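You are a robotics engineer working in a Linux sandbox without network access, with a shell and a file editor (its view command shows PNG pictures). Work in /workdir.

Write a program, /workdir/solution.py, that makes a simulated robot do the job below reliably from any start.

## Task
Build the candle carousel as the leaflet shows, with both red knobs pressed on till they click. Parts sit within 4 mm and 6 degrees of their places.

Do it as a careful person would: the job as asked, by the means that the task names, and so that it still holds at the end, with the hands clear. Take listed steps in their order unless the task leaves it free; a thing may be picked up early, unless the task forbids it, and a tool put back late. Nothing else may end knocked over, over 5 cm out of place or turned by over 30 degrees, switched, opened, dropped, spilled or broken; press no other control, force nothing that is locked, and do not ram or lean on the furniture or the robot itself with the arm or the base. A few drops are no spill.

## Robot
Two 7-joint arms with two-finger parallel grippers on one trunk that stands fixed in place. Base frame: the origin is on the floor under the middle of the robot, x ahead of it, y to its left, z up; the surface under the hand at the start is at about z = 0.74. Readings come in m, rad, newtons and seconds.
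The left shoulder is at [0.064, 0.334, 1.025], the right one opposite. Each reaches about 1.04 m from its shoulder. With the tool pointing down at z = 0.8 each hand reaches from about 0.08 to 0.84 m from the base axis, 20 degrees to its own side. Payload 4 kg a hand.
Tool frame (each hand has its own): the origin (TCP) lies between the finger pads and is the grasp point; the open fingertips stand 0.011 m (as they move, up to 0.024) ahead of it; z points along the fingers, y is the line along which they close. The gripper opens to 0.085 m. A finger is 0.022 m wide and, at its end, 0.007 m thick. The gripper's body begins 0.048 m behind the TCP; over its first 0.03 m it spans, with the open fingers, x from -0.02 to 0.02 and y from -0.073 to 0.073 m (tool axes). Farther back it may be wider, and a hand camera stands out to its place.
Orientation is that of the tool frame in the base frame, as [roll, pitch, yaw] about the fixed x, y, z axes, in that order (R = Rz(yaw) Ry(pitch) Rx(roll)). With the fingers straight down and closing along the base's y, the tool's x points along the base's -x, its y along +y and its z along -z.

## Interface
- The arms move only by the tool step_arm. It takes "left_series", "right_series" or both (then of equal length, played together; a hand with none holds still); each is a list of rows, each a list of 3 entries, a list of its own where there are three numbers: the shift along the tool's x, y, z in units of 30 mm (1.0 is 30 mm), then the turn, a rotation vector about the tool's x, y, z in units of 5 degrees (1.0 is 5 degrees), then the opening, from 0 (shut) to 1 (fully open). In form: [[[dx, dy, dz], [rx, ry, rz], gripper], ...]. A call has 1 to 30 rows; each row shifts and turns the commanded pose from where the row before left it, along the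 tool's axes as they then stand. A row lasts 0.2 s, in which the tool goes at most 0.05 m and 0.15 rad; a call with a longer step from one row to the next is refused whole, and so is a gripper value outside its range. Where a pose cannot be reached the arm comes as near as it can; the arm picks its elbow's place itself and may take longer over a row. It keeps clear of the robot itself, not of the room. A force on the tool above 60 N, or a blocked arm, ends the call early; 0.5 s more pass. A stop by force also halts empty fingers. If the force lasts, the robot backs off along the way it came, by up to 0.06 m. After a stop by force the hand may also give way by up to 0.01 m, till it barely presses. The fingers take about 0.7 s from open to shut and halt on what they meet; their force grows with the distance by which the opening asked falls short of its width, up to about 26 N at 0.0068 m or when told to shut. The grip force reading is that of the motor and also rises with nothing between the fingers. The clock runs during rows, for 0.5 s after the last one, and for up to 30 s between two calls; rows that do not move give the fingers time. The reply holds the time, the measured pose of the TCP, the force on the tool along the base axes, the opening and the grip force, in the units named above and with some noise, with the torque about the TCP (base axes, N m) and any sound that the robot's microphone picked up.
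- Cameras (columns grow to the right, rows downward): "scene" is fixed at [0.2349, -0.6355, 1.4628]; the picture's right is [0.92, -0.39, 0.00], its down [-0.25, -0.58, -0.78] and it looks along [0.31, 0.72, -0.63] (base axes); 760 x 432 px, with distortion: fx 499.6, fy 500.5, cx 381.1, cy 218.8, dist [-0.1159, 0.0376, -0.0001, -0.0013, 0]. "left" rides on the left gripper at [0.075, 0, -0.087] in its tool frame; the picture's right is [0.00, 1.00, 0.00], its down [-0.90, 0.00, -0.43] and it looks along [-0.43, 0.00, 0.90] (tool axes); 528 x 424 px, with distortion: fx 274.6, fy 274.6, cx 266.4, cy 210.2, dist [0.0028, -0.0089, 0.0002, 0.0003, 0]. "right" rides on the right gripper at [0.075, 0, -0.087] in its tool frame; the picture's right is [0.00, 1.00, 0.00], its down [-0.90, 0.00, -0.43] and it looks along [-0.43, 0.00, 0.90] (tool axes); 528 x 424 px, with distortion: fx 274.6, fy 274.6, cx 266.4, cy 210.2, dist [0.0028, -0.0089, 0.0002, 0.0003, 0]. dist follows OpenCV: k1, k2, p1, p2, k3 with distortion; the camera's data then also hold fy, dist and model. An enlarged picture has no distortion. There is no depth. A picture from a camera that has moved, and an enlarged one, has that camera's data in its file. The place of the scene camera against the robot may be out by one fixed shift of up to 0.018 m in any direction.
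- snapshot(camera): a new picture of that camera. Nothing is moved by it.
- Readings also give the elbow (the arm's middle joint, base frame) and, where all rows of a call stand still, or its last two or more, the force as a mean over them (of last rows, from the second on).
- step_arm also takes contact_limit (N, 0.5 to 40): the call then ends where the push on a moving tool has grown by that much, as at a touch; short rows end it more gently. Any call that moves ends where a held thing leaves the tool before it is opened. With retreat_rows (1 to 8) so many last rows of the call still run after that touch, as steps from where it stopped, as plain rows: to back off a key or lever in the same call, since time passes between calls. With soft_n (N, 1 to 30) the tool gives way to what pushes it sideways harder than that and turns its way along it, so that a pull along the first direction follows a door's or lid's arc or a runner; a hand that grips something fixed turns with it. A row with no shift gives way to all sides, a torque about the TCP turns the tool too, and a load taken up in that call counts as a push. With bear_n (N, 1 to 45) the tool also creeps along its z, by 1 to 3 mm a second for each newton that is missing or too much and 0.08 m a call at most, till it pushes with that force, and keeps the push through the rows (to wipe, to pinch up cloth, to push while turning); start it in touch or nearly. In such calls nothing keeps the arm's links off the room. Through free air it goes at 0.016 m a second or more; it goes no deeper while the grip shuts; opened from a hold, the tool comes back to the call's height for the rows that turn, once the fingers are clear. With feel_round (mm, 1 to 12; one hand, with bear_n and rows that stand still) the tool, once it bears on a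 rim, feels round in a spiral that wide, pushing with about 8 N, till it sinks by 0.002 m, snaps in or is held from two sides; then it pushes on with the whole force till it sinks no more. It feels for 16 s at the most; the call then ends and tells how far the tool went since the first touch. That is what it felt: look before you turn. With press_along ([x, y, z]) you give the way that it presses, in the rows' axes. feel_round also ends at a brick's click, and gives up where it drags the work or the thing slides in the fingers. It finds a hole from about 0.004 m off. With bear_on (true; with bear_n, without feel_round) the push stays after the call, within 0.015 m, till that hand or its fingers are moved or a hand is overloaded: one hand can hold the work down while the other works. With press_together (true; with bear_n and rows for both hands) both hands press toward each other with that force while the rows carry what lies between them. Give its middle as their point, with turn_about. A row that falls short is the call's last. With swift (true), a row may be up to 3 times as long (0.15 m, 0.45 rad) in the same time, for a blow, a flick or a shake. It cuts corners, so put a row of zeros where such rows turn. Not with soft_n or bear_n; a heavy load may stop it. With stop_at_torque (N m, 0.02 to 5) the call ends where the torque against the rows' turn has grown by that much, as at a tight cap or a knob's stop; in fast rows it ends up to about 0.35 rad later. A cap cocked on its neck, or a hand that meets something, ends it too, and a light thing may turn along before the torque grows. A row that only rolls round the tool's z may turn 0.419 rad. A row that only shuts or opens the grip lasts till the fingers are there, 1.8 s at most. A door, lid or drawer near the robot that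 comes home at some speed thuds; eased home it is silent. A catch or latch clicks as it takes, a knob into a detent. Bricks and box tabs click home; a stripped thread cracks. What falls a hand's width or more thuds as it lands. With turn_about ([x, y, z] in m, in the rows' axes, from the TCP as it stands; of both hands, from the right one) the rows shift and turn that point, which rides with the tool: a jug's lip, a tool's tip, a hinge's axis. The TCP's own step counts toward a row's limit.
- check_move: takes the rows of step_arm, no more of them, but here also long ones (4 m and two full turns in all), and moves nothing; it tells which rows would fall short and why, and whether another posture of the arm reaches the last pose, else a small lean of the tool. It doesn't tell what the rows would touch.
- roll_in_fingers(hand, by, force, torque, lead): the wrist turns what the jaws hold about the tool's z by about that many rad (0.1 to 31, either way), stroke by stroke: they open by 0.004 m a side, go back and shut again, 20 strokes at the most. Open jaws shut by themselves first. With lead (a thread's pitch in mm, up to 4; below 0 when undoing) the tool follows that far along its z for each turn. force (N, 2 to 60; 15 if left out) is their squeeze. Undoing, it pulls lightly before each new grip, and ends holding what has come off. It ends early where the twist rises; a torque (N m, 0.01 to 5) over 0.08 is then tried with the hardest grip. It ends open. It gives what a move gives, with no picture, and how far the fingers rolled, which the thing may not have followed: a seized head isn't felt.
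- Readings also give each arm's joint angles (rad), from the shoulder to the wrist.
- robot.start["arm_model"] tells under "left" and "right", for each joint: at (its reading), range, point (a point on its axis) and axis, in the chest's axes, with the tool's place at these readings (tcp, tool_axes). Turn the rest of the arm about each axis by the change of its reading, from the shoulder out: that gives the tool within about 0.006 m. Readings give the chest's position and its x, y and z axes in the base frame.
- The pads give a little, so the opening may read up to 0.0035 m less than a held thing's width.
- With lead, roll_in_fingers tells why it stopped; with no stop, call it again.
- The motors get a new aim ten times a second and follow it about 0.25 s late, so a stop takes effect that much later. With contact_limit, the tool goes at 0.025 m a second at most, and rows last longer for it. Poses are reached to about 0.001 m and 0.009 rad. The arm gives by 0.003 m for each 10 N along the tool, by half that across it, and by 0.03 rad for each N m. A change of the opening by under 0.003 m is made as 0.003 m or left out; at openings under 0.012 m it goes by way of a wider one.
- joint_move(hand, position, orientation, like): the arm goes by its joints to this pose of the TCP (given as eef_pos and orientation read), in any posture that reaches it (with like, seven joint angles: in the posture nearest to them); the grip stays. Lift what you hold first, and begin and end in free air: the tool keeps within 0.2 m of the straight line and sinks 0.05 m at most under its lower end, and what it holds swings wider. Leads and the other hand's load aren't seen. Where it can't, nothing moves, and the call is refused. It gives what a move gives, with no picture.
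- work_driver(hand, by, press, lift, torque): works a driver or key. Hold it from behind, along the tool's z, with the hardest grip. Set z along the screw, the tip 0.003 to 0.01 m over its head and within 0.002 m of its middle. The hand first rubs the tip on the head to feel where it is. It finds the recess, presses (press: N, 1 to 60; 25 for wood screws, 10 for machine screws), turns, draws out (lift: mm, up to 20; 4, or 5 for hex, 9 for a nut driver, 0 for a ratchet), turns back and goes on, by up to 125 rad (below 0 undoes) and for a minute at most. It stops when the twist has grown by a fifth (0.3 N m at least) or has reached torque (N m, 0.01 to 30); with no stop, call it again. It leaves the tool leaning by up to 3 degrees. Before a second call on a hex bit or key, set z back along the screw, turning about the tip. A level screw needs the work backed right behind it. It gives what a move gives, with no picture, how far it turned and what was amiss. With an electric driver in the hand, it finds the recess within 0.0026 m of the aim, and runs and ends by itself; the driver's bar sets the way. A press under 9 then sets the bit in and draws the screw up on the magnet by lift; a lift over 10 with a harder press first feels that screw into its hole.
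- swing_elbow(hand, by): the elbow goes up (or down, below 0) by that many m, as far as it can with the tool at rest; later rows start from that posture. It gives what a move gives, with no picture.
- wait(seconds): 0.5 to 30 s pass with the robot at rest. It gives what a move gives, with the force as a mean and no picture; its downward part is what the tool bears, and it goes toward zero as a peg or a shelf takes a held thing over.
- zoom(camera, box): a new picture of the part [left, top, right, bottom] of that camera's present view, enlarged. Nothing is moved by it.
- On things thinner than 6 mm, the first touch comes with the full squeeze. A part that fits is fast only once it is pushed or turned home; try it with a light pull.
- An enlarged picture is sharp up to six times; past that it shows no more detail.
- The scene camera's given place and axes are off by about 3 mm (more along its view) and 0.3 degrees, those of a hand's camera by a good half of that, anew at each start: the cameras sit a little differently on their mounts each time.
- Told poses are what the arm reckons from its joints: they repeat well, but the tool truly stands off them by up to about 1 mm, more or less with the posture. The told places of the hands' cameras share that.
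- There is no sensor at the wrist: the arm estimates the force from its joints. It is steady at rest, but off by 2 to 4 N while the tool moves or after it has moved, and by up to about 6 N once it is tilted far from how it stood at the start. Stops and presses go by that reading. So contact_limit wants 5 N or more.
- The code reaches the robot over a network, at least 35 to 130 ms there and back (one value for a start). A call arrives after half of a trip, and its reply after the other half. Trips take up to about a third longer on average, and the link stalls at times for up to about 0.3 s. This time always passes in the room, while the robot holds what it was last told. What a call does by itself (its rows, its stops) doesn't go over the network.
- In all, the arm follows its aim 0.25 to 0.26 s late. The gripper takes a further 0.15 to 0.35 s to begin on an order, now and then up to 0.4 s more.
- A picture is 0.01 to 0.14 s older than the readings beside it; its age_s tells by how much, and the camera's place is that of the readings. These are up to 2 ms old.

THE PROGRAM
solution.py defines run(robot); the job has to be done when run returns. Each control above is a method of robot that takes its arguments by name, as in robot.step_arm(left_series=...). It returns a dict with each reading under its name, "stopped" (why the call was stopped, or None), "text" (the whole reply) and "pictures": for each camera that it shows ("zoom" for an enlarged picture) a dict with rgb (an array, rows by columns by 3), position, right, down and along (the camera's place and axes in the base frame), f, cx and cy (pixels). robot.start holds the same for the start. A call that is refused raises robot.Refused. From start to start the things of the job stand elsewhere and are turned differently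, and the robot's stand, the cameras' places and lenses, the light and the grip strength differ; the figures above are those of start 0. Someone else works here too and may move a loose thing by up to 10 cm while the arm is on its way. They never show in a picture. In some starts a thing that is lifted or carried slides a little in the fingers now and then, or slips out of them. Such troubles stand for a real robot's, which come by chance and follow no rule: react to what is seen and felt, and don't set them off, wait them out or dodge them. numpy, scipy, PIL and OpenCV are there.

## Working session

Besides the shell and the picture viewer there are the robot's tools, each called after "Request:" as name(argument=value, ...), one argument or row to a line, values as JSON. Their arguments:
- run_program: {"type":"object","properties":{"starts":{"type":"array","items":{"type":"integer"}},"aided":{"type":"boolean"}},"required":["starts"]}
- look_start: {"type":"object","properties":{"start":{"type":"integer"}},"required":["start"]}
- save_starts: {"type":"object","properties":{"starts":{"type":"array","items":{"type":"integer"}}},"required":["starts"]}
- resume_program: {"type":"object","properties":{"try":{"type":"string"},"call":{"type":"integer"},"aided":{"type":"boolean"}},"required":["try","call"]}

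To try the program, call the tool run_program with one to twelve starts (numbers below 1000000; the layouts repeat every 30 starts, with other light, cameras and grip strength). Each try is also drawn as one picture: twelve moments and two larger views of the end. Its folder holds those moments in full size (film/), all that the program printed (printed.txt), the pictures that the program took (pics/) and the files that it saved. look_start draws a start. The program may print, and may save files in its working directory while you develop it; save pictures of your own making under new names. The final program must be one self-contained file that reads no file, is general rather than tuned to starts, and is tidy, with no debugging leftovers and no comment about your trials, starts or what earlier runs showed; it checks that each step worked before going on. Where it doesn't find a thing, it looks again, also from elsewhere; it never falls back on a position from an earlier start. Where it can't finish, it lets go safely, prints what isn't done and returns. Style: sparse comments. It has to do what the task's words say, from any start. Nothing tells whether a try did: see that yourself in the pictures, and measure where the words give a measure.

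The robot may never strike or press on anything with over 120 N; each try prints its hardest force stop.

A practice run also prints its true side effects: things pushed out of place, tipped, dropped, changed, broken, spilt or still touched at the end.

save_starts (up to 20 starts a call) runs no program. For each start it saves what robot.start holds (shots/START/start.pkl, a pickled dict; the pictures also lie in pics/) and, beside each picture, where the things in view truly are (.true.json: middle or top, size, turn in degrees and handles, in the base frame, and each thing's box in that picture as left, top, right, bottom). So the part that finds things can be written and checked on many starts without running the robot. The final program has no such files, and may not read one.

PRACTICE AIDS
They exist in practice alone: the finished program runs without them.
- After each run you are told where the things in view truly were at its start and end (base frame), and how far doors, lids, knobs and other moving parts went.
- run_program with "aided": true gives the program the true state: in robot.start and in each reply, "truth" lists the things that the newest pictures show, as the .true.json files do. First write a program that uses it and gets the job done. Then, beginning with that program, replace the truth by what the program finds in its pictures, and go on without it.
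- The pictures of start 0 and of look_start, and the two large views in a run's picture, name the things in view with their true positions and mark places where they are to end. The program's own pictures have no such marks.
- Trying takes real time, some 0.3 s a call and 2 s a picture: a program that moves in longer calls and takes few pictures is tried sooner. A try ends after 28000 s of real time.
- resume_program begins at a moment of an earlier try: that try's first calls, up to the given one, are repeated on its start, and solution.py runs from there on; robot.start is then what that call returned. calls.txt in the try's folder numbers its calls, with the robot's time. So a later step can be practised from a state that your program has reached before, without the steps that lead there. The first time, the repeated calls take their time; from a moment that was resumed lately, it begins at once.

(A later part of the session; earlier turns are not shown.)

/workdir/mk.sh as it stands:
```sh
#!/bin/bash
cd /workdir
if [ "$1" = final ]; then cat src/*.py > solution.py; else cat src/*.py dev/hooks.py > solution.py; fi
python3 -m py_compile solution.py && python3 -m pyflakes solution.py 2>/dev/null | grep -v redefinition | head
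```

```bash
cd /workdir; cat src/f_plan.py src/i_build.py
```

```text
# ---------------------------------------------------------------- planning

class Grip:
    """How a part is held and seated, in mm: where the pads touch, how low they may reach, how wide it is there,
    how far it goes into its seat, how far above the seat it is let go and how far the jaws aim inside its width."""

    def __init__(self, height, floor, width, entry, drop=0.0, period=15, squeeze=85.0):
        self.height, self.floor, self.width = height * MM, floor * MM, width * MM
        self.entry, self.drop, self.squeeze = entry * MM, drop * MM, squeeze * MM
        self.spins = np.arange(0, 360, period) * DEG


GRIPS = {TURNTABLE: Grip(168, 148, 6, 13),
         SNOWMAN: Grip(19, 9.5, 27, 6.5, drop=0.5, period=360),
         TREE: Grip(27, 18, 24, 6.5, drop=0.5),
         TEALIGHT: Grip(12, 5.5, 38, 6, drop=2, squeeze=3.5),
         PILLAR: Grip(127, 113, 19, 13),
         BRIDGE: Grip(5, 1.2, 22, 51, drop=0.5, period=180),
         KNOB: Grip(10, 2.5, 22, 10, drop=2),
         FAN: Grip(40, 32.5, 17.8, 17, period=45),
         BLOCK: Grip(12, 3, 60, 0)}
AZIMUTHS = np.arange(0, 360, 15) * DEG
PARKING_Y = 0.46
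HANDLES = {BRIDGE: (-0.04, 0.04), BLOCK: (-0.09, -0.045, 0, 0.045, 0.09)}
# Heights and widths (mm) at which a fallen part can be pinched.
PINCHES = {TURNTABLE: [(75, 6), (120, 6)], SNOWMAN: [(19, 27), (40, 21)], TREE: [(27, 24), (13, 29)],
           TEALIGHT: [(9, 37.5)], PILLAR: [(19, 19), (74, 16), (127, 19)], KNOB: [(10, 22)]}
Hold = namedtuple("Hold", "pose width opening cost")
Move = namedtuple("Move", "cost arm hold goal")


def has_fallen(part):
    return part.shape in PINCHES and part.pose[2, 2] < (0.7 if part.shape is TURNTABLE else 0.95)


def is_down(part):
    """Whether a part has fallen over and can be stood up on the table."""
    return has_fallen(part) and part.shape not in (TURNTABLE, PILLAR)


def headroom(height, opening, rise):
    """How far the fingertips may pass a point at a height above a floor; rise: the upward share of the tool's axes."""
    return (height - 1.2 * MM - 11 * MM * abs(rise[0]) - (opening / 2 + 7 * MM) * abs(rise[1])) / -rise[2]


def holds(part):
    """The holds, with tool poses in the part's frame, by which it can be picked up as it rests and then be seated."""
    grip, up = GRIPS[part.shape], part.pose[2, :3]
    opening = max(grip.width + 13 * MM, 28 * MM)
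    if part.shape in HANDLES:
        places = [(a, x) for a in (0, math.pi) for x in HANDLES[part.shape]]
    else:
        places = [(a + (heading(up) if up[2] < 0.999 else 0), 0) for a in AZIMUTHS]
    for tilt in np.array([-45, -35, -25, -15, 0, 15, 25, 35, 45]) * DEG:
        shift = np.clip(10 * math.sin(tilt), -5, 5) * MM
        seated = (grip.height - grip.floor - 11 * MM * abs(math.sin(tilt)) + shift * math.sin(tilt)) / math.cos(tilt)
        for azimuth, x in places:
            R, contact = pointing(azimuth, tilt), np.array([x, 0, grip.height])
            rise = up @ R
            if rise[2] < -0.6 and abs(rise[1]) < 0.6:
                height = apply(part.pose, contact)[2] - TABLE - shift * rise[0]
                depth = min(headroom(height, opening, rise), seated, 18 * MM)
                if depth > 2 * MM:
                    T = frame(contact - R @ [shift, 0, fingertip(grip.width) - depth], R)
                    yield Hold(T, grip.width, opening, 0.0)


def pinches(part):
    """The holds on a fallen part: across its axis at several heights, end to end or, on a knob, from any side."""
    up, floor, length = part.pose[2, :3], max(TABLE, part.points[:, 2].min()), part.shape.edges[:, 2].max()
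    azimuths = heading(up) + AZIMUTHS
    ways = [(height * MM, width * MM, pointing(azimuth, tilt * DEG), shift * MM, 0.0)
            for height, width in PINCHES[part.shape]
            for tilt in range(-180, 180, 15) for shift in (-4, 0, 4) for azimuth in azimuths]
    if length < 0.07:
        ways += [(length / 2, length, pointing(azimuth, math.pi / 2) @ rot_z(side * math.pi / 2), 0, 0.5)
                 for side in (-1, 1) for azimuth in azimuths]
    if part.shape is KNOB:
        ways += [(length / 2, 24 * MM, part.pose[:3, :3].T @ pointing(azimuth * DEG, tilt * DEG), 0, 3.0)
                 for tilt in range(-50, 51, 5) for azimuth in range(0, 360, 10)]
    for height, width, R, shift, cost in ways:
        rise, opening = up @ R, width + 9 * MM
        if rise[2] < -0.6 and abs(rise[1]) < 0.52:
            most = min(headroom(part.at(height)[2] - floor - shift * rise[0], opening, rise), 12 * MM)
            for depth in [most] * int(most > 2 * MM) + [3 * MM] * int(most > 5 * MM):
                yield Hold(frame(height * UP - R @ [shift, 0, fingertip(width) - depth], R), width, opening,
                           cost + abs(rise[1]) + 0.1 * abs(shift) / MM + 2 * MM / depth)


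def attitudes(part, righted):
    """Ways to set a part down: much as it rests now or, if righted, a step nearer to upright."""
    shape, up = part.shape, part.pose[2, :3]
    if (shape is KNOB and not righted) or (shape is TURNTABLE and not has_fallen(part)):
        turns = [part.pose[:3, :3]]
    elif shape is PILLAR or (has_fallen(part) and up[2] < (-0.5 if righted else 0.7)):
        rolls = math.pi - heading(up) + (AZIMUTHS[::2] if up[2] < -0.8 else np.zeros(1))
        turns = [rot_y(LYING[shape] * DEG) @ rot_z(roll) for roll in rolls]
    else:
        return [rot_z(a - math.pi / 2) for a in (AZIMUTHS if righted else GRIPS[shape].spins)]
    return [rot_z(a) @ R for a in AZIMUTHS[::2] for R in turns]


def standing(shape, R, spot):
    """The pose of a shape that touches the table, turned by R, with its middle over a spot."""
    x, y = (spot - R[:, 2] * shape.middle)[:2]
    return frame([x, y, TABLE - (shape.edges[:, :3] @ R[2]).min()], R)


def backed(T, distance):
    """A tool pose drawn back upward, within the plane between the fingers."""
    return shifted(T, distance * unit(UP - T[2, 1] * T[:3, 1]))


def off_wall(y, edge):
    """The nearest y at which an upright hand keeps clear of the wall beyond the table's left edge."""
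    return min(y, edge - 0.13)


class Room:
    """What a hand and its load must keep clear of: the things, the table, the leaflets, the wall and the idle hand."""

    def __init__(self, things, edge):
        ridge = np.linspace([LEAFLETS_X, -0.9, LEAFLETS_TOP], [LEAFLETS_X, 0.9, LEAFLETS_TOP], 180)
        self.points, self.edge = np.vstack([ridge] + [thing.points for thing in things]), edge
        self.tree = cKDTree(self.points)
        self.costs = {}

    def bounds(self, arm, P):
        x, y, z = P.T
        side = SIDE[arm.name]
        idle = np.maximum.reduce([x - 0.57, (y - off_wall(-side * PARKING_Y, self.edge)) * side - 0.1, 0.98 - z])
        return np.minimum.reduce([z - TABLE, np.maximum(LEAFLETS_X - x, z - LEAFLETS_TOP), self.edge - y, idle])

    @staticmethod
    def above_table(T, opening):
        return (hand_boxes(opening) * T[2, :3]).min(1).sum(1).min() + T[2, 3] > TABLE + 0.8 * MM

    def clearance(self, arm, T, opening):
        """The least distance of the fingers and of the rest of the hand from anything."""
        boxes = hand_boxes(opening)
        P = apply(inverse(T), self.points)
        P = P[(abs(P - [0.02, 0, -0.15]) < [0.115, 0.11, 0.21]).all(1)]
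        d = self.bounds(arm, apply(T, box_corners(boxes))).reshape(-1, 8).min(1)
        if len(P):
            d = np.minimum(d, box_distance(boxes, P).min(1))
        return d[:6].min(), d[6:].min()

    def crowding(self, arm, T, opening):
        """The cost of coming down to a pose; infinite where the hand would touch something."""
        key = arm.name, opening, (T.round(4) + 0.0).tobytes()
        if key not in self.costs:
            cost = 0.0
            for height, least in ((0, 0.8 * MM), (0.02, 2 * MM), (0.05, 3 * MM), (0.09, 3 * MM), (0.2, 3 * MM)):
                fingers, body = self.clearance(arm, backed(T, height), opening)
                if fingers < least or body < 5 * MM:
                    cost = math.inf
                    break
                cost = max(cost, max(0, 1 - body / 0.03) ** 2 + (max(0, 1 - fingers / 0.01) ** 2 if height else 0))
            self.costs[key] = cost
        return self.costs[key]

    def leeway(self, arm, T, load):
        least = min(self.clearance(arm, T, arm.opening if load is None else arm.width))
        if load is not None:
            P = apply(T, load)
            least = min(least, self.bounds(arm, P).min(), self.tree.query(P, distance_upper_bound=0.03)[0].min())
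        return least

    def route(self, arm, goal, lowest, load=None):
        """Legs that lead up, across and down to the goal; load: points of what is held, in the tool frame."""
        start = arm.commanded
        ends = (start[:2, 3], min(2 * MM, self.leeway(arm, start, load) - MM)), (goal[:2, 3], MM)

        def passable(path):
            return all(arm.slack(T)[0] > 0.03 and self.leeway(arm, T, load) >
                       min(14 * MM, *(margin + 0.4 * norm(T[:2, 3] - end) for end, margin in ends)) for T in path)
        for height in np.arange(lowest, max(lowest, 1.12) + MM, 0.02):
            up, down = ([T] + [arm.within_reach(backed(T, share * max(0, height - T[2, 3]))) for share in (0.5, 1)]
                        for T in (start, goal))
            if passable(path_through(up, 0.02, 0.1) + path_through(down, 0.02, 0.1)):
                direct = arm.sweep(up[-1], down[-1])
                for detour in (0, 0.07, 0.14):
                    bulge = detour * np.sin(np.linspace(0, math.pi, len(direct) + 1)[1:])
                    across = [shifted(T, [-out, 0, 0]) for T, out in zip(direct, bulge)]
                    if passable(across):
                        return up[1:], across, down[1::-1]
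        raise Trouble(f"the {arm.name} hand finds no free way")


def strain(arm, T):
    """The cost of working at a pose near the arm's limits, and the wrist's roll there."""
    slack, roll = arm.slack(T)
    if slack > 0.12:
        slack = min(slack, arm.slack(backed(T, 0.07))[0])
    return (max(0, 1.4 - 3 * slack) ** 2 if slack > 0.12 else math.inf), roll


def cheapest(options, complaint):
    """The rest of the option whose first entry, its cost, is least."""
    cost, *rest = min(options, key=lambda option: option[0], default=(math.inf,))
    if cost == math.inf:
        raise Trouble(complaint)
    return rest


def plan(arms, part, goals, room, ways=None, tolls=0.0, tried=()):
    """The easiest way to take a part to one of the goal poses with a single grasp, or None.

    tolls: a cost for each goal; tried: moves that have failed and are better not repeated."""
    options, efforts, tolls = [], {}, tolls + np.zeros(len(goals))
    for hold in (pinches if has_fallen(part) else holds)(part) if ways is None else ways:
        for arm in arms:
            effort, roll = strain(arm, part.pose @ hold.pose)
            if effort < math.inf and room.above_table(part.pose @ hold.pose, hold.opening):
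                effort += sum(0.7 for move in tried if arm is move.arm and gap(hold.pose, move.hold.pose)[1] < 0.5)
                for index, T in enumerate(np.array(goals) @ hold.pose):
                    key = arm.name, (T.round(4) + 0.0).tobytes()
                    if key not in efforts:
                        efforts[key] = strain(arm, T) if room.above_table(T, hold.opening) else (math.inf, 0)
                    if efforts[key][0] < math.inf:
                        lean = (math.acos(min(1, -T[2, 2])) / (40 * DEG)) ** 2 + 0.7 * (T[2, 0] > 0.2)
                        cost = hold.cost + 0.4 * lean + effort + efforts[key][0] + 0.08 * abs(efforts[key][1] - roll)
                        options.append(Move(cost + tolls[index], arm, hold, index))
    best = Move(math.inf, None, None, None)
    for cost, arm, hold, index in sorted(options, key=lambda move: move.cost):
        for pose in (part.pose, goals[index]):
            if cost < best.cost:
                cost += room.crowding(arm, pose @ hold.pose, hold.opening)
        if cost < best.cost:
            best = Move(cost, arm, hold, index)
    return best if best.arm else None


# ---------------------------------------------------------------- the build

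TRIES = 4
FOOT = BASE_TOP - SOCKET
FIGURES = (SNOWMAN, TREE)
# In the leaflet's order; the figures' places are on the turntable, the others on the base.
PLACES = {TURNTABLE: [(0, 0, FOOT)],
          SNOWMAN: [(0, -POCKET_Y, DISC_TOP - POCKET_DEPTH)],
          TREE: [(0, POCKET_Y, DISC_TOP - POCKET_DEPTH)],
          TEALIGHT: [(-RING_X, RING_Y, BASE_TOP), (RING_X, RING_Y, BASE_TOP)],
          PILLAR: [(-POST_X, 0, FOOT), (POST_X, 0, FOOT)],
          BRIDGE: [(0, 0, FOOT + SHOULDER)],
          KNOB: [(-POST_X, 0, FOOT + SHOULDER + BRIDGE_TOP), (POST_X, 0, FOOT + SHOULDER + BRIDGE_TOP)],
          FAN: [(0, 0, FOOT + SPINDLE_TOP - HUB_DEPTH)]}


class Builder(Handler):
    def __init__(self, robot):
        super().__init__(robot)
        self.failures = []

    def build(self):
        """Works through the steps. After a mishap it goes on with the rest, looking again if something was lost."""
        self.ready()
        steps, lost = [], False
        while True:
            try:
                if not steps:
                    self.first_survey()
                    steps = [step for shape in PLACES for step in self.pairs(shape)]
                elif lost:
                    self.survey()
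                lost = False
                for part, place in steps:
                    self.do_step(part, place)
                return
            except Trouble as trouble:
                lost = lost or isinstance(trouble, Lost)
                self.failures.append((len(self.built), len(self.fast), str(trouble)))
                if self.failures.count(self.failures[-1]) == TRIES or len(self.failures) == 8 * TRIES:
                    raise
                print(f"{trouble}; going at it again")

    def pairs(self, shape):
        """Pairs like parts with their places from right to left, the longer carry first."""
        places = sorted(map(frame, PLACES[shape]), key=lambda place: (self.base.pose @ place)[1, 3])
        pairs = zip(sorted(self.parts(shape), key=lambda part: part.pose[1, 3]), places)
        return sorted(pairs, key=lambda pair: -gap(pair[0].pose, self.base.pose @ pair[1])[0])

    def do_step(self, part, place):
        if part in self.loose:
            if part.pose is UNSEEN:
                raise Lost(f"the {part.shape.name} is not seen")
            places = [place @ frame(R=rot_z(a)) for a in GRIPS[part.shape].spins]
            (self.fit_figure if part.shape in FIGURES else self.fit_part)(part, places)
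        if part.shape is KNOB and part not in self.fast:
            self.press_home(part)

    def choose(self, part, goals, tolls=0.0, ignore=()):
        """A single grasp that takes a part to one of the goals; where there is none, things are first rearranged."""
        def onward(thing, dearest):
            if is_down(thing):
                spot, lift = thing.middle, GRIPS[thing.shape].drop * UP
                stands = [shifted(standing(thing.shape, R, spot), lift) for R in attitudes(thing, True)]
                return plan(self.arms, thing, stands, room)
            move = plan(self.arms, thing, goals, room, tolls=tolls, tried=self.tried)
            return move if move and move.cost < dearest else None
        name, room = part.shape.name, self.room(part, *ignore)
        if self.takeable(part, room):
            if is_down(part) and self.relay(part, True):
                raise Trouble(f"the {name} had to be righted")
            for dearest in (3, math.inf):
                move = not is_down(part) and onward(part, dearest)
                if move:
                    return move
                if self.relay(part, useful=lambda stood: onward(stood, dearest)):
                    raise Trouble(f"the {name} had to be set down anew")
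        elif self.make_room(part):
            raise Trouble(f"room had to be made round the {name}")
        raise Lost(f"there is no way to take hold of the {name}")

    def make_room(self, part):
        """A part that has come to lie on the turntable is turned to where a hand can take it."""
        turntable, riders = self.turntable, self.riders()
        if turntable in self.built and np.linalg.norm((part.points - turntable.at(0))[:, :2], axis=1).max() < 0.062:
            for turn in sorted(wrap(AZIMUTHS), key=abs):
                D = motion(turntable.pose, turn * np.eye(6)[5])
                things = [thing.moved(D) if thing in riders else thing for thing in self.others(part)]
                if self.takeable(part.moved(D), Room(things, self.edge)):
                    self.spin(self.yaw() + turn)
                    return True
        return super().make_room(part)

    def yaw(self):
        return heading(self.turntable.pose[:3, 0]) - heading(self.base.pose[:3, 0])

    def seat(self, part, move, carrier, local):
        """Carries a part to its place and checks that it sits there."""
        self.carry(part, move, carrier, local, GRIPS[part.shape].entry)
        if part.shape is KNOB and move.arm.clicked:
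            self.fast.append(part)
        else:
            self.confirm(move.arm, part, SEATED)
        if part.shape is SNOWMAN:
            self.read_nose(part)
        if not self.accept(part, [carrier.pose @ local]):
            raise Trouble(f"the {part.shape.name} does not sit right")

    def accept(self, part, goals):
        """Counts a part as built if it is at one of the goals."""
        goal = min(goals, key=lambda T: gap(T, part.pose)[1])
        off, tilt = apart(part, Thing(part.shape, goal)), angle(part.pose[:3, 2], UP)
        turn = abs(heading(goal[:3, :3].T @ part.pose[:3, 0])) if part.shape in (SNOWMAN, BRIDGE, FAN) else 0.0
        if (np.array([off / MM, tilt / DEG, turn / DEG]) > ([6, 20, 1] if part.shape is KNOB else [3, 5, 3.5])).any():
            return False
        part.pose = goal
        self.loose.remove(part)
        self.built.append(part)
        self.tried = []
        return True

    def fit_part(self, part, places):
        if self.turntable in self.built and part not in self.riders():
            self.spin(0.0)
        if part.shape in (KNOB, TEALIGHT) and self.failures:
            read = with_lean if part.shape is KNOB else with_wick
            part.pose = read(part, self.circle(part), self.others(part)).pose
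        goals = [self.base.pose @ place for place in places]
        if not self.accept(part, goals):
            move = self.choose(part, goals)
            self.seat(part, move, self.base, places[move.goal])

    def press_home(self, knob):
        """Presses a knob onto its pin with the tips of the shut fingers."""
        room, top, options = self.room(knob), knob.at(knob.shape.edges[:, 2].max()), []
        for tilt in (0, 12, 24, -12, -24):
            for R in (pointing(azimuth, tilt * DEG) for azimuth in AZIMUTHS):
                T = frame(top - R @ [9 * MM * np.sign(tilt), 0, fingertip(0)], R)
                for arm in self.arms:
                    effort, roll = strain(arm, T)
                    if effort < math.inf:
                        way = gap(arm.commanded, T)[0] + 0.05 * abs(roll - arm.joints[6])
                        options.append((effort + room.crowding(arm, T, 0) + abs(tilt) / 20 + way, arm, T))
        arm, T = cheapest(options, "a knob is out of reach")
        arm.opening, arm.clicked = 0.0, False
        self.travel(arm, shifted(T, 0.025 * UP))
        arm.move([shifted(T, 8 * MM * UP)])
        arm.creep(T, TOUCH)
        arm.press()
        arm.glide([shifted(T, 0.04 * UP)], step=0.01)
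        if not arm.clicked:
            self.loosen(knob)
            arm.jaws(FULL_OPENING)
            self.confirm(arm, knob, SEATED)
            raise Trouble("a knob has not clicked")
        self.fast.append(knob)

    def read_pockets(self):
        turntable = self.turntable
        view = self.look_down(turntable, turntable.at(DISC_TOP) - [0.03, 0, 0], 0.33)
        others = self.others(turntable)
        found = turntable.moved(best_spin([turntable], [view], others, math.pi, 6 * DEG))
        found, _ = settle(found, [view], others, give=(1, 1, 1, 0.3, 0.3, 6))
        turntable.pose = frame(self.base.at(FOOT), rot_z(heading(found.pose[:3, 0])))

    def read_nose(self, snowman):
        view = self.look_down(snowman, snowman.at(NOSE), 0.28 if snowman in self.riders() else 0.2)
        snowman.pose = with_nose(snowman, view, self.others(snowman)).pose

    def fit_figure(self, part, places):
        """Turns the figure's pocket toward a hand, which leans to keep off the spindle, and sets the figure in."""
        turntable = self.turntable
        riders = [thing for thing in self.built if thing.shape in FIGURES]
        if not riders:
            self.read_pockets()
        if part.shape is SNOWMAN and not is_down(part):
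            self.read_nose(part)
        if self.accept(part, [turntable.pose @ place for place in places]):
            return
        turns = [0.0] if part in self.riders() else AZIMUTHS if len(places) == 1 else AZIMUTHS[::2]
        options = [(turn, place) for turn in turns for place in places]
        goals = [turntable.pose @ frame(R=rot_z(turn)) @ place for turn, place in options]
        move = self.choose(part, goals, np.array([0.15 * (turn != 0) for turn, _ in options]), riders)
        turn, place = options[move.goal]
        self.spin(self.yaw() + turn)
        self.seat(part, move, turntable, place)

    def spin(self, yaw):
        """Turns the turntable by its spindle till it stands at an angle to the base."""
        turntable, riders = self.turntable, self.riders()
        for _ in range(3):
            goal = self.base.pose @ frame(FOOT * UP, rot_z(yaw))
            if gap(turntable.pose, goal)[1] < 2 * DEG:
                return
            ways = [hold for hold in holds(turntable) if hold.pose[2, 2] < -0.999]
            move = plan(self.arms, turntable, [goal], self.room(turntable), ways)
            if move is None:
                raise Trouble("the spindle is out of reach")
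            arm, before = move.arm, turntable.pose
            self.grasp(arm, turntable, move.hold)
            arm.held = None
            arm.move(arm.sweep(arm.commanded, frame(arm.commanded[:3, 3], (goal @ move.hold.pose)[:3, :3])), turn=0.1)
            turntable.pose = before
            self.shift(riders, goal @ inverse(before))
            self.let_go(arm, turntable)
            if self.read_spin([arm.picture(surround(turntable.at(DISC_TOP), 0.07))]) < 0.4:
                raise Lost("the turntable is not as expected")
        raise Trouble("the turntable does not stay turned")

    def undone(self):
        parts = [thing.shape for thing in self.loose] if self.loose else KIT
        left = [f"a {shape.name} is not in place" for shape in parts if shape is not BLOCK]
        knobs = [thing for thing in self.built if thing.shape is KNOB]
        return left + ["a knob has not clicked" for knob in knobs if knob not in self.fast]

    def withdraw(self):
        for arm in sorted(self.arms, key=lambda a: -gap(a.commanded, self.parking(a))[0]):
            try:
                self.park(arm)
            except Trouble:
                with suppress(Trouble):
                    arm.glide([shifted(arm.commanded, 0.08 * UP)], contact_limit=15)


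def run(robot):
    builder = Builder(robot)
    try:
        builder.build()
    except Trouble as trouble:
        print(f"Stopping: {trouble}. Not done: {'; '.join(builder.undone())}.")
    builder.withdraw()
```

```bash
cd /workdir; cp -r src /tmp/src_v24; ./mk.sh final; awk 'length>120' solution.py | wc -l; wc -l solution.py; grep -n "hooks\|truth\|open(" solution.py | head; cp solution.py /tmp/solution_final2.py; cat dev/last.py
```

```text
0
2028 solution.py
import cv2, numpy as np, glob, sys
rows=[]
for r in sys.argv[1:]:
    fs=sorted(glob.glob(f'runs/{r}/pics/*_zoom.png'), key=lambda f:int(f.split('/')[-1].split('_')[0]))
    ims=[cv2.resize(cv2.imread(f),(340,273)) for f in (fs[-3],fs[-1])]
    film=sorted(glob.glob(f'runs/{r}/film/*'))
    im=cv2.imread(film[-1]); ims.append(cv2.resize(im,(480,273)))
    row=np.hstack(ims); cv2.putText(row,r,(5,20),0,0.7,(0,255,255),2); rows.append(row)
cv2.imwrite('pics/a.png',np.vstack(rows))
```

Request:
run_program(
  starts=[55,53,95,97,50],
)

```text
start 55: the program ran to its end; ended at 686 s after 395 calls; force stops 0; side effects: none; picture: runs/033_start55/film.png
truly, at the start (base frame, m): carousel base middle [0.622, -0.101, 0.753], turned -9.0 degrees; carousel turntable middle [0.677, -0.368, 0.842], turned -62.0 degrees; turned fir tree middle [0.508, -0.397, 0.771], turned -36.0 degrees; turned snowman middle [0.429, -0.166, 0.769], turned -114.0 degrees; carousel pillar middle [0.675, -0.458, 0.825], turned -92.0 degrees; carousel pillar middle [0.673, -0.518, 0.825], turned -92.0 degrees; carousel bridge middle [0.466, 0.219, 0.745], turned -112.0 degrees; carousel fan middle [0.651, 0.148, 0.765], turned 163.0 degrees; carousel tealight middle [0.548, -0.306, 0.748], turned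 -79.0 degrees; carousel tealight middle [0.446, -0.075, 0.748], turned 109.0 degrees; ball knob middle [0.706, -0.602, 0.751], turned 75.0 degrees; ball knob middle [0.479, -0.449, 0.751], turned 11.0 degrees; carousel leaflet middle [0.884, 0.091, 0.873], turned -89.0 degrees; spindle block middle [0.676, -0.428, 0.751], turned -92.0 degrees
truly, at the end (base frame, m): carousel base middle [0.622, -0.101, 0.753], turned -9.0 degrees; carousel turntable middle [0.622, -0.1, 0.84], turned 170.0 degrees; turned fir tree middle [0.627, -0.07, 0.8], turned -46.0 degrees; turned snowman middle [0.617, -0.13, 0.798], turned -11.0 degrees; carousel pillar middle [0.696, -0.112, 0.823], turned -54.0 degrees; carousel bridge middle [0.621, -0.1, 0.885], turned 171.0 degrees; carousel fan middle [0.621, -0.101, 0.939], turned 126.0 degrees; carousel tealight middle [0.664, -0.171, 0.768], turned -57.0 degrees; carousel tealight middle [0.561, -0.153, 0.768], turned 131.0 degrees; ball knob middle [0.696, -0.112, 0.901], turned 127.0 degrees; ball knob middle [0.548, -0.089, 0.901], turned 46.0 degrees; spindle block middle [0.676, -0.428, 0.751], turned -92.0 degrees
truly, parts that move: brown pizza box right side turns from 90 (shut) to 0 (open) degrees: 0 at the start, 0 to 0 on the way, 0 at the end

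start 53: the program ran to its end; ended at 966 s after 515 calls; force stops 0; side effects: none; picture: runs/033_start53/film.png
truly, at the start (base frame, m): carousel base middle [0.635, -0.15, 0.753], turned -90.0 degrees; carousel turntable middle [0.562, -0.349, 0.827], turned 58.0 degrees; turned fir tree middle [0.512, -0.569, 0.771], turned 75.0 degrees; turned snowman middle [0.485, -0.222, 0.769], turned -17.0 degrees; carousel pillar middle [0.623, -0.454, 0.825], turned -98.0 degrees; carousel pillar middle [0.615, -0.514, 0.825], turned -98.0 degrees; carousel bridge middle [0.512, 0.136, 0.745], turned 82.0 degrees; carousel fan middle [0.66, 0.093, 0.765], turned 92.0 degrees; carousel tealight middle [0.444, -0.373, 0.748], turned -163.0 degrees; carousel tealight middle [0.458, -0.147, 0.748], turned -78.0 degrees; ball knob middle [0.499, -0.412, 0.751], turned -150.0 degrees; ball knob middle [0.44, -0.457, 0.751], turned 87.0 degrees; spindle block middle [0.627, -0.424, 0.751], turned -98.0 degrees; carousel leaflet middle [0.879, 0.08, 0.873], turned -90.0 degrees; box leaflet middle [0.861, -0.38, 0.873], turned 90.0 degrees
truly, at the end (base frame, m): carousel base middle [0.635, -0.15, 0.753], turned -90.0 degrees; carousel turntable middle [0.635, -0.151, 0.84], turned 90.0 degrees; turned fir tree middle [0.666, -0.151, 0.8], turned -150.0 degrees; turned snowman middle [0.605, -0.151, 0.798], turned -90.0 degrees; carousel pillar middle [0.635, -0.075, 0.823], turned -70.0 degrees; carousel pillar middle [0.635, -0.225, 0.823], turned -69.0 degrees; carousel bridge middle [0.635, -0.15, 0.885], turned 90.0 degrees; carousel fan middle [0.635, -0.15, 0.939], turned 90.0 degrees; carousel tealight middle [0.573, -0.202, 0.768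], turned -163.0 degrees; carousel tealight middle [0.573, -0.099, 0.768], turned -94.0 degrees; ball knob middle [0.635, -0.075, 0.901], turned -120.0 degrees; ball knob middle [0.635, -0.225, 0.901], turned 116.0 degrees; spindle block middle [0.627, -0.424, 0.751], turned -98.0 degrees
truly, parts that move: brown pizza box right back ear turns from 90 (shut) to 0 (open) degrees: 0 at the start, 0 to 0 on the way, 0 at the end; brown pizza box right side turns from 90 (shut) to 0 (open) degrees: 0 at the start, 0 to 0 on the way, 0 at the end
the tealight has slid too far in the fingers; going at it again
there is no way to take hold of the tealight; going at it again

start 95: the program ran to its end; ended at 649 s after 384 calls; force stops 0; side effects: none; picture: runs/033_start95/film.png
truly, at the start (base frame, m): carousel base middle [0.607, -0.064, 0.753], turned 86.0 degrees; carousel turntable middle [0.596, -0.26, 0.827], turned 161.0 degrees; turned fir tree middle [0.606, -0.355, 0.771], turned -177.0 degrees; turned snowman middle [0.443, -0.148, 0.769], turned -44.0 degrees; carousel pillar middle [0.702, -0.377, 0.825], turned -91.0 degrees; carousel pillar middle [0.701, -0.437, 0.825], turned -91.0 degrees; carousel bridge middle [0.465, 0.228, 0.745], turned 117.0 degrees; carousel fan middle [0.65, 0.279, 0.765], turned -121.0 degrees; carousel tealight middle [0.657, 0.119, 0.748], turned -83.0 degrees; carousel tealight middle [0.452, -0.233, 0.748], turned 41.0 degrees; ball knob middle [0.674, -0.515, 0.751], turned 160.0 degrees; ball knob middle [0.511, -0.398, 0.751], turned -176.0 degrees; spindle block middle [0.702, -0.347, 0.751], turned -91.0 degrees; box leaflet middle [0.861, -0.28, 0.873], turned 90.0 degrees
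truly, at the end (base frame, m): carousel base middle [0.607, -0.065, 0.753], turned 86.0 degrees; carousel turntable middle [0.607, -0.065, 0.84], turned -93.0 degrees; turned fir tree middle [0.576, -0.063, 0.8], turned 120.0 degrees; turned snowman middle [0.637, -0.067, 0.798], turned 87.0 degrees; carousel pillar middle [0.612, 0.01, 0.823], turned -65.0 degrees; carousel pillar middle [0.602, -0.14, 0.823], turned -65.0 degrees; carousel bridge middle [0.607, -0.065, 0.885], turned 86.0 degrees; carousel fan middle [0.606, -0.065, 0.939], turned -138.0 degrees; carousel tealight middle [0.672, -0.018, 0.768], turned -103.0 degrees; carousel tealight middle [0.665, -0.12, 0.768], turned 52.0 degrees; ball knob middle [0.602, -0.14, 0.901], turned -159.0 degrees; ball knob middle [0.612, 0.01, 0.901], turned -136.0 degrees; spindle block middle [0.702, -0.347, 0.751], turned -91.0 degrees
truly, parts that move: brown pizza box right back ear turns from 90 (shut) to 0 (open) degrees: 0 at the start, 0 to 0 on the way, 0 at the end; brown pizza box right front ear turns from 90 (shut) to 0 (open) degrees: -0 at the start, -0 to -0 on the way, -0 at the end; brown pizza box right side turns from 90 (shut) to 0 (open) degrees: 0 at the start, 0 to 0 on the way, 0 at the end

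start 97: the program ran to its end; ended at 719 s after 414 calls; force stops 0; side effects: none; picture: runs/033_start97/film.png
truly, at the start (base frame, m): carousel base middle [0.614, -0.021, 0.753], turned -4.0 degrees; carousel turntable middle [0.648, -0.519, 0.832], turned 127.0 degrees; turned fir tree middle [0.67, -0.186, 0.771], turned 73.0 degrees; turned snowman middle [0.593, -0.2, 0.769], turned 96.0 degrees; carousel pillar middle [0.66, -0.365, 0.825], turned -90.0 degrees; carousel pillar middle [0.66, -0.425, 0.825], turned -90.0 degrees; carousel bridge middle [0.449, 0.208, 0.745], turned -112.0 degrees; carousel fan middle [0.631, 0.249, 0.765], turned -27.0 degrees; carousel tealight middle [0.42, -0.032, 0.748], turned -162.0 degrees; carousel tealight middle [0.467, -0.2, 0.748], turned 85.0 degrees; ball knob middle [0.513, -0.396, 0.751], turned 96.0 degrees; ball knob middle [0.575, -0.365, 0.751], turned -107.0 degrees; carousel leaflet middle [0.879, 0.209, 0.873], turned -89.0 degrees; spindle block middle [0.66, -0.335, 0.751], turned -90.0 degrees
truly, at the end (base frame, m): carousel base middle [0.614, -0.021, 0.753], turned -4.0 degrees; carousel turntable middle [0.614, -0.021, 0.84], turned -4.0 degrees; turned fir tree middle [0.616, 0.01, 0.8], turned 24.0 degrees; turned snowman middle [0.611, -0.051, 0.798], turned -3.0 degrees; carousel pillar middle [0.539, -0.016, 0.823], turned -49.0 degrees; carousel pillar middle [0.688, -0.025, 0.823], turned -64.0 degrees; carousel bridge middle [0.613, -0.021, 0.885], turned 177.0 degrees; carousel fan middle [0.614, -0.021, 0.939], turned -49.0 degrees; carousel tealight middle [0.558, -0.08, 0.768], turned -156.0 degrees; carousel tealight middle [0.662, -0.086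, 0.768], turned 96.0 degrees; ball knob middle [0.688, -0.025, 0.901], turned 152.0 degrees; ball knob middle [0.539, -0.016, 0.901], turned -65.0 degrees; spindle block middle [0.66, -0.335, 0.751], turned -90.0 degrees
truly, parts that move: brown pizza box right back ear turns from 90 (shut) to 0 (open) degrees: 0 at the start, 0 to 0 on the way, 0 at the end; brown pizza box right lid wing turns from 90 (shut) to 0 (open) degrees: 0 at the start, 0 to 0 on the way, 0 at the end; brown pizza box right side turns from 90 (shut) to 0 (open) degrees: 0 at the start, 0 to 0 on the way, 0 at the end
the turntable is not where it was expected; going at it again

start 50: the program ran to its end; ended at 1050 s after 524 calls; force stops 0; side effects: none; picture: runs/033_start50/film.png
truly, at the start (base frame, m): carousel base middle [0.602, -0.003, 0.753], turned -89.0 degrees; carousel turntable middle [0.637, -0.198, 0.842], turned -59.0 degrees; turned fir tree middle [0.53, -0.302, 0.771], turned -103.0 degrees; turned snowman middle [0.717, -0.308, 0.769], turned -113.0 degrees; carousel pillar middle [0.638, -0.288, 0.825], turned -89.0 degrees; carousel pillar middle [0.639, -0.348, 0.825], turned -89.0 degrees; carousel bridge middle [0.513, 0.392, 0.745], turned 172.0 degrees; carousel fan middle [0.681, 0.206, 0.765], turned -89.0 degrees; carousel tealight middle [0.45, 0.043, 0.748], turned 141.0 degrees; carousel tealight middle [0.478, 0.164, 0.748], turned -64.0 degrees; ball knob middle [0.634, -0.416, 0.751], turned 5.0 degrees; ball knob middle [0.54, -0.246, 0.751], turned -49.0 degrees; carousel leaflet middle [0.879, 0.23, 0.873], turned -90.0 degrees
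truly, at the end (base frame, m): carousel base middle [0.602, -0.003, 0.753], turned -89.0 degrees; carousel turntable middle [0.602, -0.003, 0.84], turned 92.0 degrees; turned fir tree middle [0.633, -0.002, 0.8], turned 154.0 degrees; turned snowman middle [0.572, -0.004, 0.798], turned -89.0 degrees; carousel pillar middle [0.601, 0.072, 0.823], turned -50.0 degrees; carousel pillar middle [0.603, -0.078, 0.823], turned -58.0 degrees; carousel bridge middle [0.602, -0.002, 0.885], turned 91.0 degrees; carousel fan middle [0.602, -0.002, 0.939], turned -89.0 degrees; carousel tealight middle [0.541, -0.055, 0.768], turned 129.0 degrees; carousel tealight middle [0.539, 0.048, 0.768], turned -78.0 degrees; ball knob middle [0.603, -0.078, 0.901], turned 36.0 degrees; ball knob middle [0.601, 0.072, 0.901], turned -34.0 degrees; spindle block middle [0.603, -0.278, 0.751], turned -89.0 degrees
truly, parts that move: brown pizza box right lid wing turns from 90 (shut) to 0 (open) degrees: 0 at the start, 0 to 0 on the way, 0 at the end; brown pizza box right back ear turns from 90 (shut) to 0 (open) degrees: 0 at the start, 0 to 0 on the way, 0 at the end; brown pizza box right side turns from 90 (shut) to 0 (open) degrees: 0 at the start, 0 to 0 on the way, 0 at the end
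room had to be made round the snowman; going at it again
```

```bash
cd /workdir; python3 dev/last.py 033_start55 033_start53 033_start95 033_start97 033_start50; for r in runs/033*; do echo $r; cat $r/printed.txt | tail -5; done
```

```text
runs/033_start50
room had to be made round the snowman; going at it again
runs/033_start53
the tealight has slid too far in the fingers; going at it again
there is no way to take hold of the tealight; going at it again
runs/033_start55
runs/033_start95
runs/033_start97
the turntable is not where it was expected; going at it again
```

View /workdir/pics/a.png

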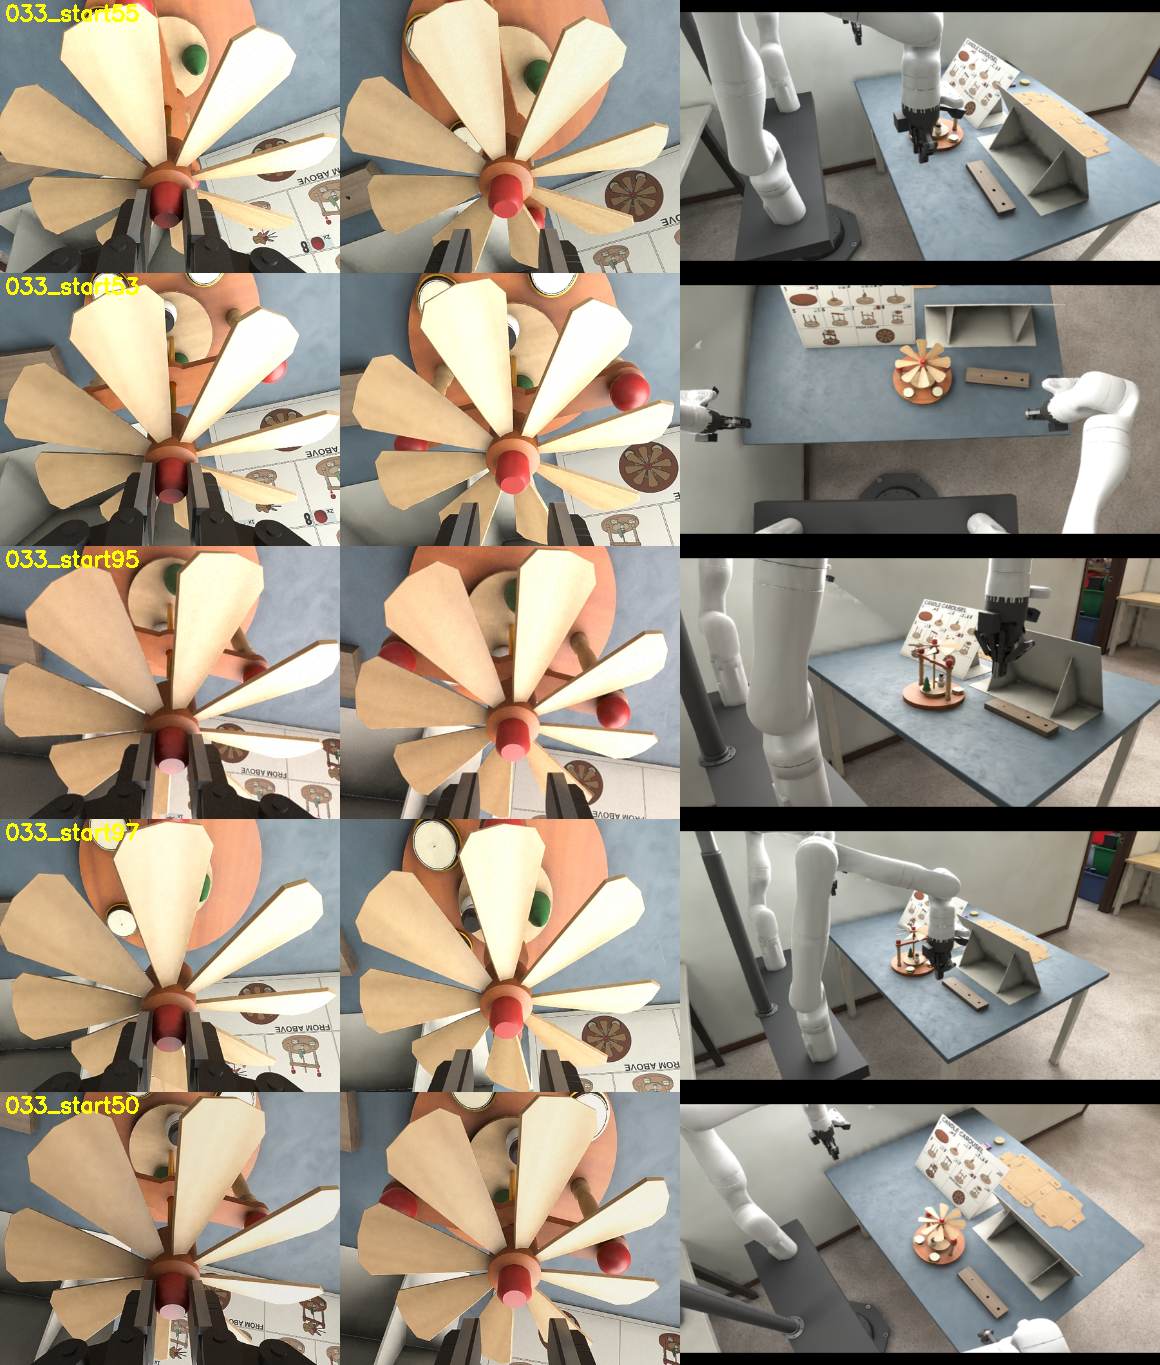

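Request:
run_program(
  starts=[90,91,92,93,94],
)

```text
start 90: the program ran to its end; ended at 821 s after 464 calls; force stops 0; side effects: none; picture: runs/034_start90/film.png
truly, at the start (base frame, m): carousel base middle [0.635, 0.185, 0.753], turned -92.0 degrees; carousel turntable middle [0.62, -0.061, 0.827], turned 144.0 degrees; turned fir tree middle [0.441, -0.051, 0.771], turned -47.0 degrees; turned snowman middle [0.677, -0.31, 0.769], turned 102.0 degrees; carousel pillar middle [0.7, -0.16, 0.825], turned -84.0 degrees; carousel pillar middle [0.706, -0.219, 0.825], turned -84.0 degrees; carousel bridge middle [0.516, 0.444, 0.745], turned -101.0 degrees; carousel fan middle [0.661, 0.4, 0.765], turned -90.0 degrees; carousel tealight middle [0.482, 0.228, 0.748], turned 108.0 degrees; carousel tealight middle [0.437, 0.362, 0.748], turned 79.0 degrees; ball knob middle [0.536, -0.084, 0.751], turned 133.0 degrees; ball knob middle [0.53, 0.036, 0.751], turned -23.0 degrees; carousel leaflet middle [0.877, 0.372, 0.873], turned -87.0 degrees
truly, at the end (base frame, m): carousel base middle [0.635, 0.185, 0.753], turned -92.0 degrees; carousel turntable middle [0.635, 0.185, 0.84], turned -92.0 degrees; turned snowman middle [0.605, 0.186, 0.798], turned -91.0 degrees; carousel pillar middle [0.638, 0.26, 0.823], turned -174.0 degrees; carousel pillar middle [0.633, 0.11, 0.823], turned -54.0 degrees; carousel bridge middle [0.635, 0.184, 0.885], turned -92.0 degrees; carousel fan middle [0.635, 0.184, 0.939], turned -92.0 degrees; carousel tealight middle [0.572, 0.135, 0.768], turned 122.0 degrees; carousel tealight middle [0.575, 0.238, 0.768], turned 62.0 degrees; ball knob middle [0.633, 0.11, 0.901], turned 148.0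 degrees
truly, parts that move: brown pizza box right side turns from 90 (shut) to 0 (open) degrees: 0 at the start, 0 to 0 on the way, 0 at the end; brown pizza box right lid wing turns from 90 (shut) to 0 (open) degrees: 0 at the start, 0 to 0 on the way, 0 at the end; brown pizza box right front ear turns from 90 (shut) to 0 (open) degrees: -0 at the start, -0 to -0 on the way, -0 at the end
the snowman had to be set down anew; going at it again

start 91: the program ran to its end; ended at 648 s after 371 calls; force stops 0; side effects: none; picture: runs/034_start91/film.png
truly, at the start (base frame, m): carousel base middle [0.639, -0.077, 0.753], turned -92.0 degrees; carousel turntable middle [0.564, -0.399, 0.832], turned -91.0 degrees; turned fir tree middle [0.441, -0.522, 0.771], turned 138.0 degrees; turned snowman middle [0.555, -0.226, 0.769], turned 175.0 degrees; carousel pillar middle [0.686, -0.383, 0.825], turned -87.0 degrees; carousel pillar middle [0.689, -0.443, 0.825], turned -87.0 degrees; carousel bridge middle [0.463, 0.265, 0.745], turned 50.0 degrees; carousel fan middle [0.648, 0.183, 0.765], turned -92.0 degrees; carousel tealight middle [0.479, -0.058, 0.748], turned 63.0 degrees; carousel tealight middle [0.423, -0.229, 0.748], turned 86.0 degrees; ball knob middle [0.612, -0.482, 0.751], turned 117.0 degrees; ball knob middle [0.43, -0.412, 0.751], turned -44.0 degrees; spindle block middle [0.684, -0.353, 0.751], turned -87.0 degrees; box leaflet middle [0.861, -0.28, 0.873], turned 90.0 degrees
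truly, at the end (base frame, m): carousel base middle [0.639, -0.077, 0.753], turned -92.0 degrees; carousel turntable middle [0.639, -0.077, 0.84], turned 88.0 degrees; turned fir tree middle [0.669, -0.078, 0.8], turned -90.0 degrees; turned snowman middle [0.609, -0.076, 0.798], turned -94.0 degrees; carousel pillar middle [0.641, -0.002, 0.823], turned -57.0 degrees; carousel pillar middle [0.636, -0.152, 0.823], turned -58.0 degrees; carousel bridge middle [0.639, -0.077, 0.885], turned 88.0 degrees; carousel fan middle [0.639, -0.077, 0.939], turned -92.0 degrees; carousel tealight middle [0.579, -0.024, 0.768], turned 62.0 degrees; carousel tealight middle [0.576, -0.127, 0.768], turned 100.0 degrees; ball knob middle [0.636, -0.152, 0.901], turned 144.0 degrees; ball knob middle [0.641, -0.002, 0.901], turned -16.0 degrees; spindle block middle [0.684, -0.353, 0.751], turned -87.0 degrees
truly, parts that move: brown pizza box right back ear turns from 90 (shut) to 0 (open) degrees: 0 at the start, 0 to 0 on the way, 0 at the end

start 92: the program ran to its end; ended at 656 s after 372 calls; force stops 0; side effects: none; picture: runs/034_start92/film.png
truly, at the start (base frame, m): carousel base middle [0.636, 0.14, 0.753], turned -90.0 degrees; carousel turntable middle [0.512, -0.109, 0.827], turned 104.0 degrees; turned fir tree middle [0.436, 0.154, 0.771], turned -88.0 degrees; turned snowman middle [0.482, -0.278, 0.769], turned 98.0 degrees; carousel pillar middle [0.633, -0.163, 0.825], turned -67.0 degrees; carousel pillar middle [0.657, -0.219, 0.825], turned -67.0 degrees; carousel bridge middle [0.505, 0.355, 0.745], turned -119.0 degrees; carousel fan middle [0.632, 0.575, 0.765], turned -90.0 degrees; carousel tealight middle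 [0.479, 0.063, 0.748], turned -24.0 degrees; carousel tealight middle [0.432, 0.212, 0.748], turned -62.0 degrees; ball knob middle [0.423, -0.039, 0.751], turned 169.0 degrees; ball knob middle [0.631, -0.29, 0.751], turned -87.0 degrees; spindle block middle [0.621, -0.136, 0.751], turned -67.0 degrees; carousel leaflet middle [0.879, 0.38, 0.873], turned -90.0 degrees
truly, at the end (base frame, m): carousel base middle [0.636, 0.14, 0.753], turned -90.0 degrees; carousel turntable middle [0.636, 0.14, 0.84], turned 90.0 degrees; turned fir tree middle [0.667, 0.139, 0.8], turned -178.0 degrees; turned snowman middle [0.606, 0.14, 0.798], turned -89.0 degrees; carousel pillar middle [0.636, 0.215, 0.823], turned -22.0 degrees; carousel pillar middle [0.636, 0.065, 0.823], turned -39.0 degrees; carousel bridge middle [0.636, 0.14, 0.885], turned -90.0 degrees; carousel fan middle [0.636, 0.14, 0.939], turned -135.0 degrees; carousel tealight middle [0.574, 0.089, 0.768], turned -8.0 degrees; carousel tealight middle [0.574, 0.192, 0.768], turned -63.0 degrees; ball knob middle [0.636, 0.216, 0.901], turned -161.0 degrees; ball knob middle [0.636, 0.065, 0.901], turned -42.0 degrees
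truly, parts that move: brown pizza box right back ear turns from 90 (shut) to 0 (open) degrees: 0 at the start, 0 to 0 on the way, 0 at the end

start 93: the program ran to its end; ended at 1297 s after 694 calls; force stops 0; side effects: none; picture: runs/034_start93/film.png
truly, at the start (base frame, m): carousel base middle [0.622, 0.105, 0.753], turned -86.0 degrees; carousel turntable middle [0.684, -0.121, 0.842], turned -59.0 degrees; turned fir tree middle [0.44, -0.063, 0.771], turned 11.0 degrees; turned snowman middle [0.538, -0.259, 0.769], turned -62.0 degrees; carousel pillar middle [0.686, -0.211, 0.825], turned -89.0 degrees; carousel pillar middle [0.688, -0.271, 0.825], turned -89.0 degrees; carousel bridge middle [0.495, 0.262, 0.745], turned -177.0 degrees; carousel fan middle [0.681, 0.336, 0.765], turned -180.0 degrees; carousel tealight middle [0.536, 0.337, 0.748], turned 95.0 degrees; carousel tealight middle [0.479, -0.152, 0.748], turned -165.0 degrees; ball knob middle [0.539, -0.089, 0.751], turned -39.0 degrees; ball knob middle [0.455, -0.232, 0.751], turned 123.0 degrees; spindle block middle [0.685, -0.181, 0.751], turned -89.0 degrees
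truly, at the end (base frame, m): carousel base middle [0.623, 0.105, 0.753], turned -86.0 degrees; carousel turntable middle [0.623, 0.105, 0.84], turned -88.0 degrees; turned fir tree middle [0.653, 0.106, 0.8], turned 156.0 degrees; turned snowman middle [0.592, 0.104, 0.798], turned -89.0 degrees; carousel pillar middle [0.617, 0.179, 0.823], turned -84.0 degrees; carousel pillar middle [0.628, 0.03, 0.823], turned -54.0 degrees; carousel bridge middle [0.622, 0.105, 0.885], turned 94.0 degrees; carousel fan middle [0.623, 0.104, 0.939], turned 139.0 degrees; carousel tealight middle [0.557, 0.151, 0.768], turned 65.0 degrees; carousel tealight middle [0.565, 0.049, 0.768], turned -146.0 degrees; ball knob middle [0.617, 0.179, 0.901], turned -26.0 degrees; ball knob middle [0.628, 0.03, 0.901], turned 157.0 degrees
truly, parts that move: brown pizza box right lid wing turns from 90 (shut) to 0 (open) degrees: 0 at the start, 0 to 0 on the way, 0 at the end; brown pizza box right back ear turns from 90 (shut) to 0 (open) degrees: 0 at the start, 0 to 0 on the way, 0 at the end; brown pizza box right side turns from 90 (shut) to 0 (open) degrees: 0 at the start, 0 to 0 on the way, 0 at the end
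the snowman has slipped out of the fingers; going at it again
the snowman had to be righted; going at it again
the tree has slipped out of the fingers; going at it again
the tree had to be set down anew; going at it again
the tree has slid too far in the fingers; going at it again
the tree had to be righted; going at it again

start 94: the program ran to its end; ended at 1173 s after 641 calls; force stops 0; side effects: none; picture: runs/034_start94/film.png
truly, at the start (base frame, m): carousel base middle [0.619, 0.082, 0.753], turned -97.0 degrees; carousel turntable middle [0.473, -0.202, 0.832], turned 95.0 degrees; turned fir tree middle [0.574, -0.364, 0.771], turned -152.0 degrees; turned snowman middle [0.493, -0.088, 0.769], turned 112.0 degrees; carousel pillar middle [0.687, -0.255, 0.825], turned -90.0 degrees; carousel pillar middle [0.687, -0.315, 0.825], turned -90.0 degrees; carousel bridge middle [0.472, 0.454, 0.745], turned 61.0 degrees; carousel fan middle [0.658, 0.423, 0.765], turned -88.0 degrees; carousel tealight middle [0.543, 0.261, 0.748], turned -43.0 degrees; carousel tealight middle [0.451, 0.037, 0.748], turned 17.0 degrees; ball knob middle [0.425, -0.294, 0.751], turned -6.0 degrees; ball knob middle [0.559, -0.223, 0.751], turned -64.0 degrees; spindle block middle [0.687, -0.225, 0.751], turned -90.0 degrees; box leaflet middle [0.861, -0.13, 0.873], turned 90.0 degrees
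truly, at the end (base frame, m): carousel base middle [0.619, 0.082, 0.753], turned -97.0 degrees; carousel turntable middle [0.62, 0.082, 0.84], turned 82.0 degrees; turned fir tree middle [0.65, 0.079, 0.8], turned -40.0 degrees; turned snowman middle [0.589, 0.086, 0.798], turned -98.0 degrees; carousel pillar middle [0.61, 0.008, 0.823], turned -52.0 degrees; carousel bridge middle [0.619, 0.082, 0.885], turned 83.0 degrees; carousel fan middle [0.62, 0.082, 0.939], turned -143.0 degrees; carousel tealight middle [0.565, 0.141, 0.768], turned -68.0 degrees; carousel tealight middle [0.551, 0.039, 0.768], turned 26.0 degrees; ball knob middle [0.61, 0.008, 0.901], turned 39.0 degrees; ball knob middle [0.629, 0.157, 0.901], turned -54.0 degrees; spindle block middle [0.687, -0.225, 0.751], turned -90.0 degrees
truly, parts that move: brown pizza box right back ear turns from 90 (shut) to 0 (open) degrees: 0 at the start, 0 to 0 on the way, 0 at the end
the tealight has slipped out of the fingers; going at it again
the knob is not where it was expected; going at it again
the knob has slipped out of the fingers; going at it again
the knob had to be righted; going at it again
```

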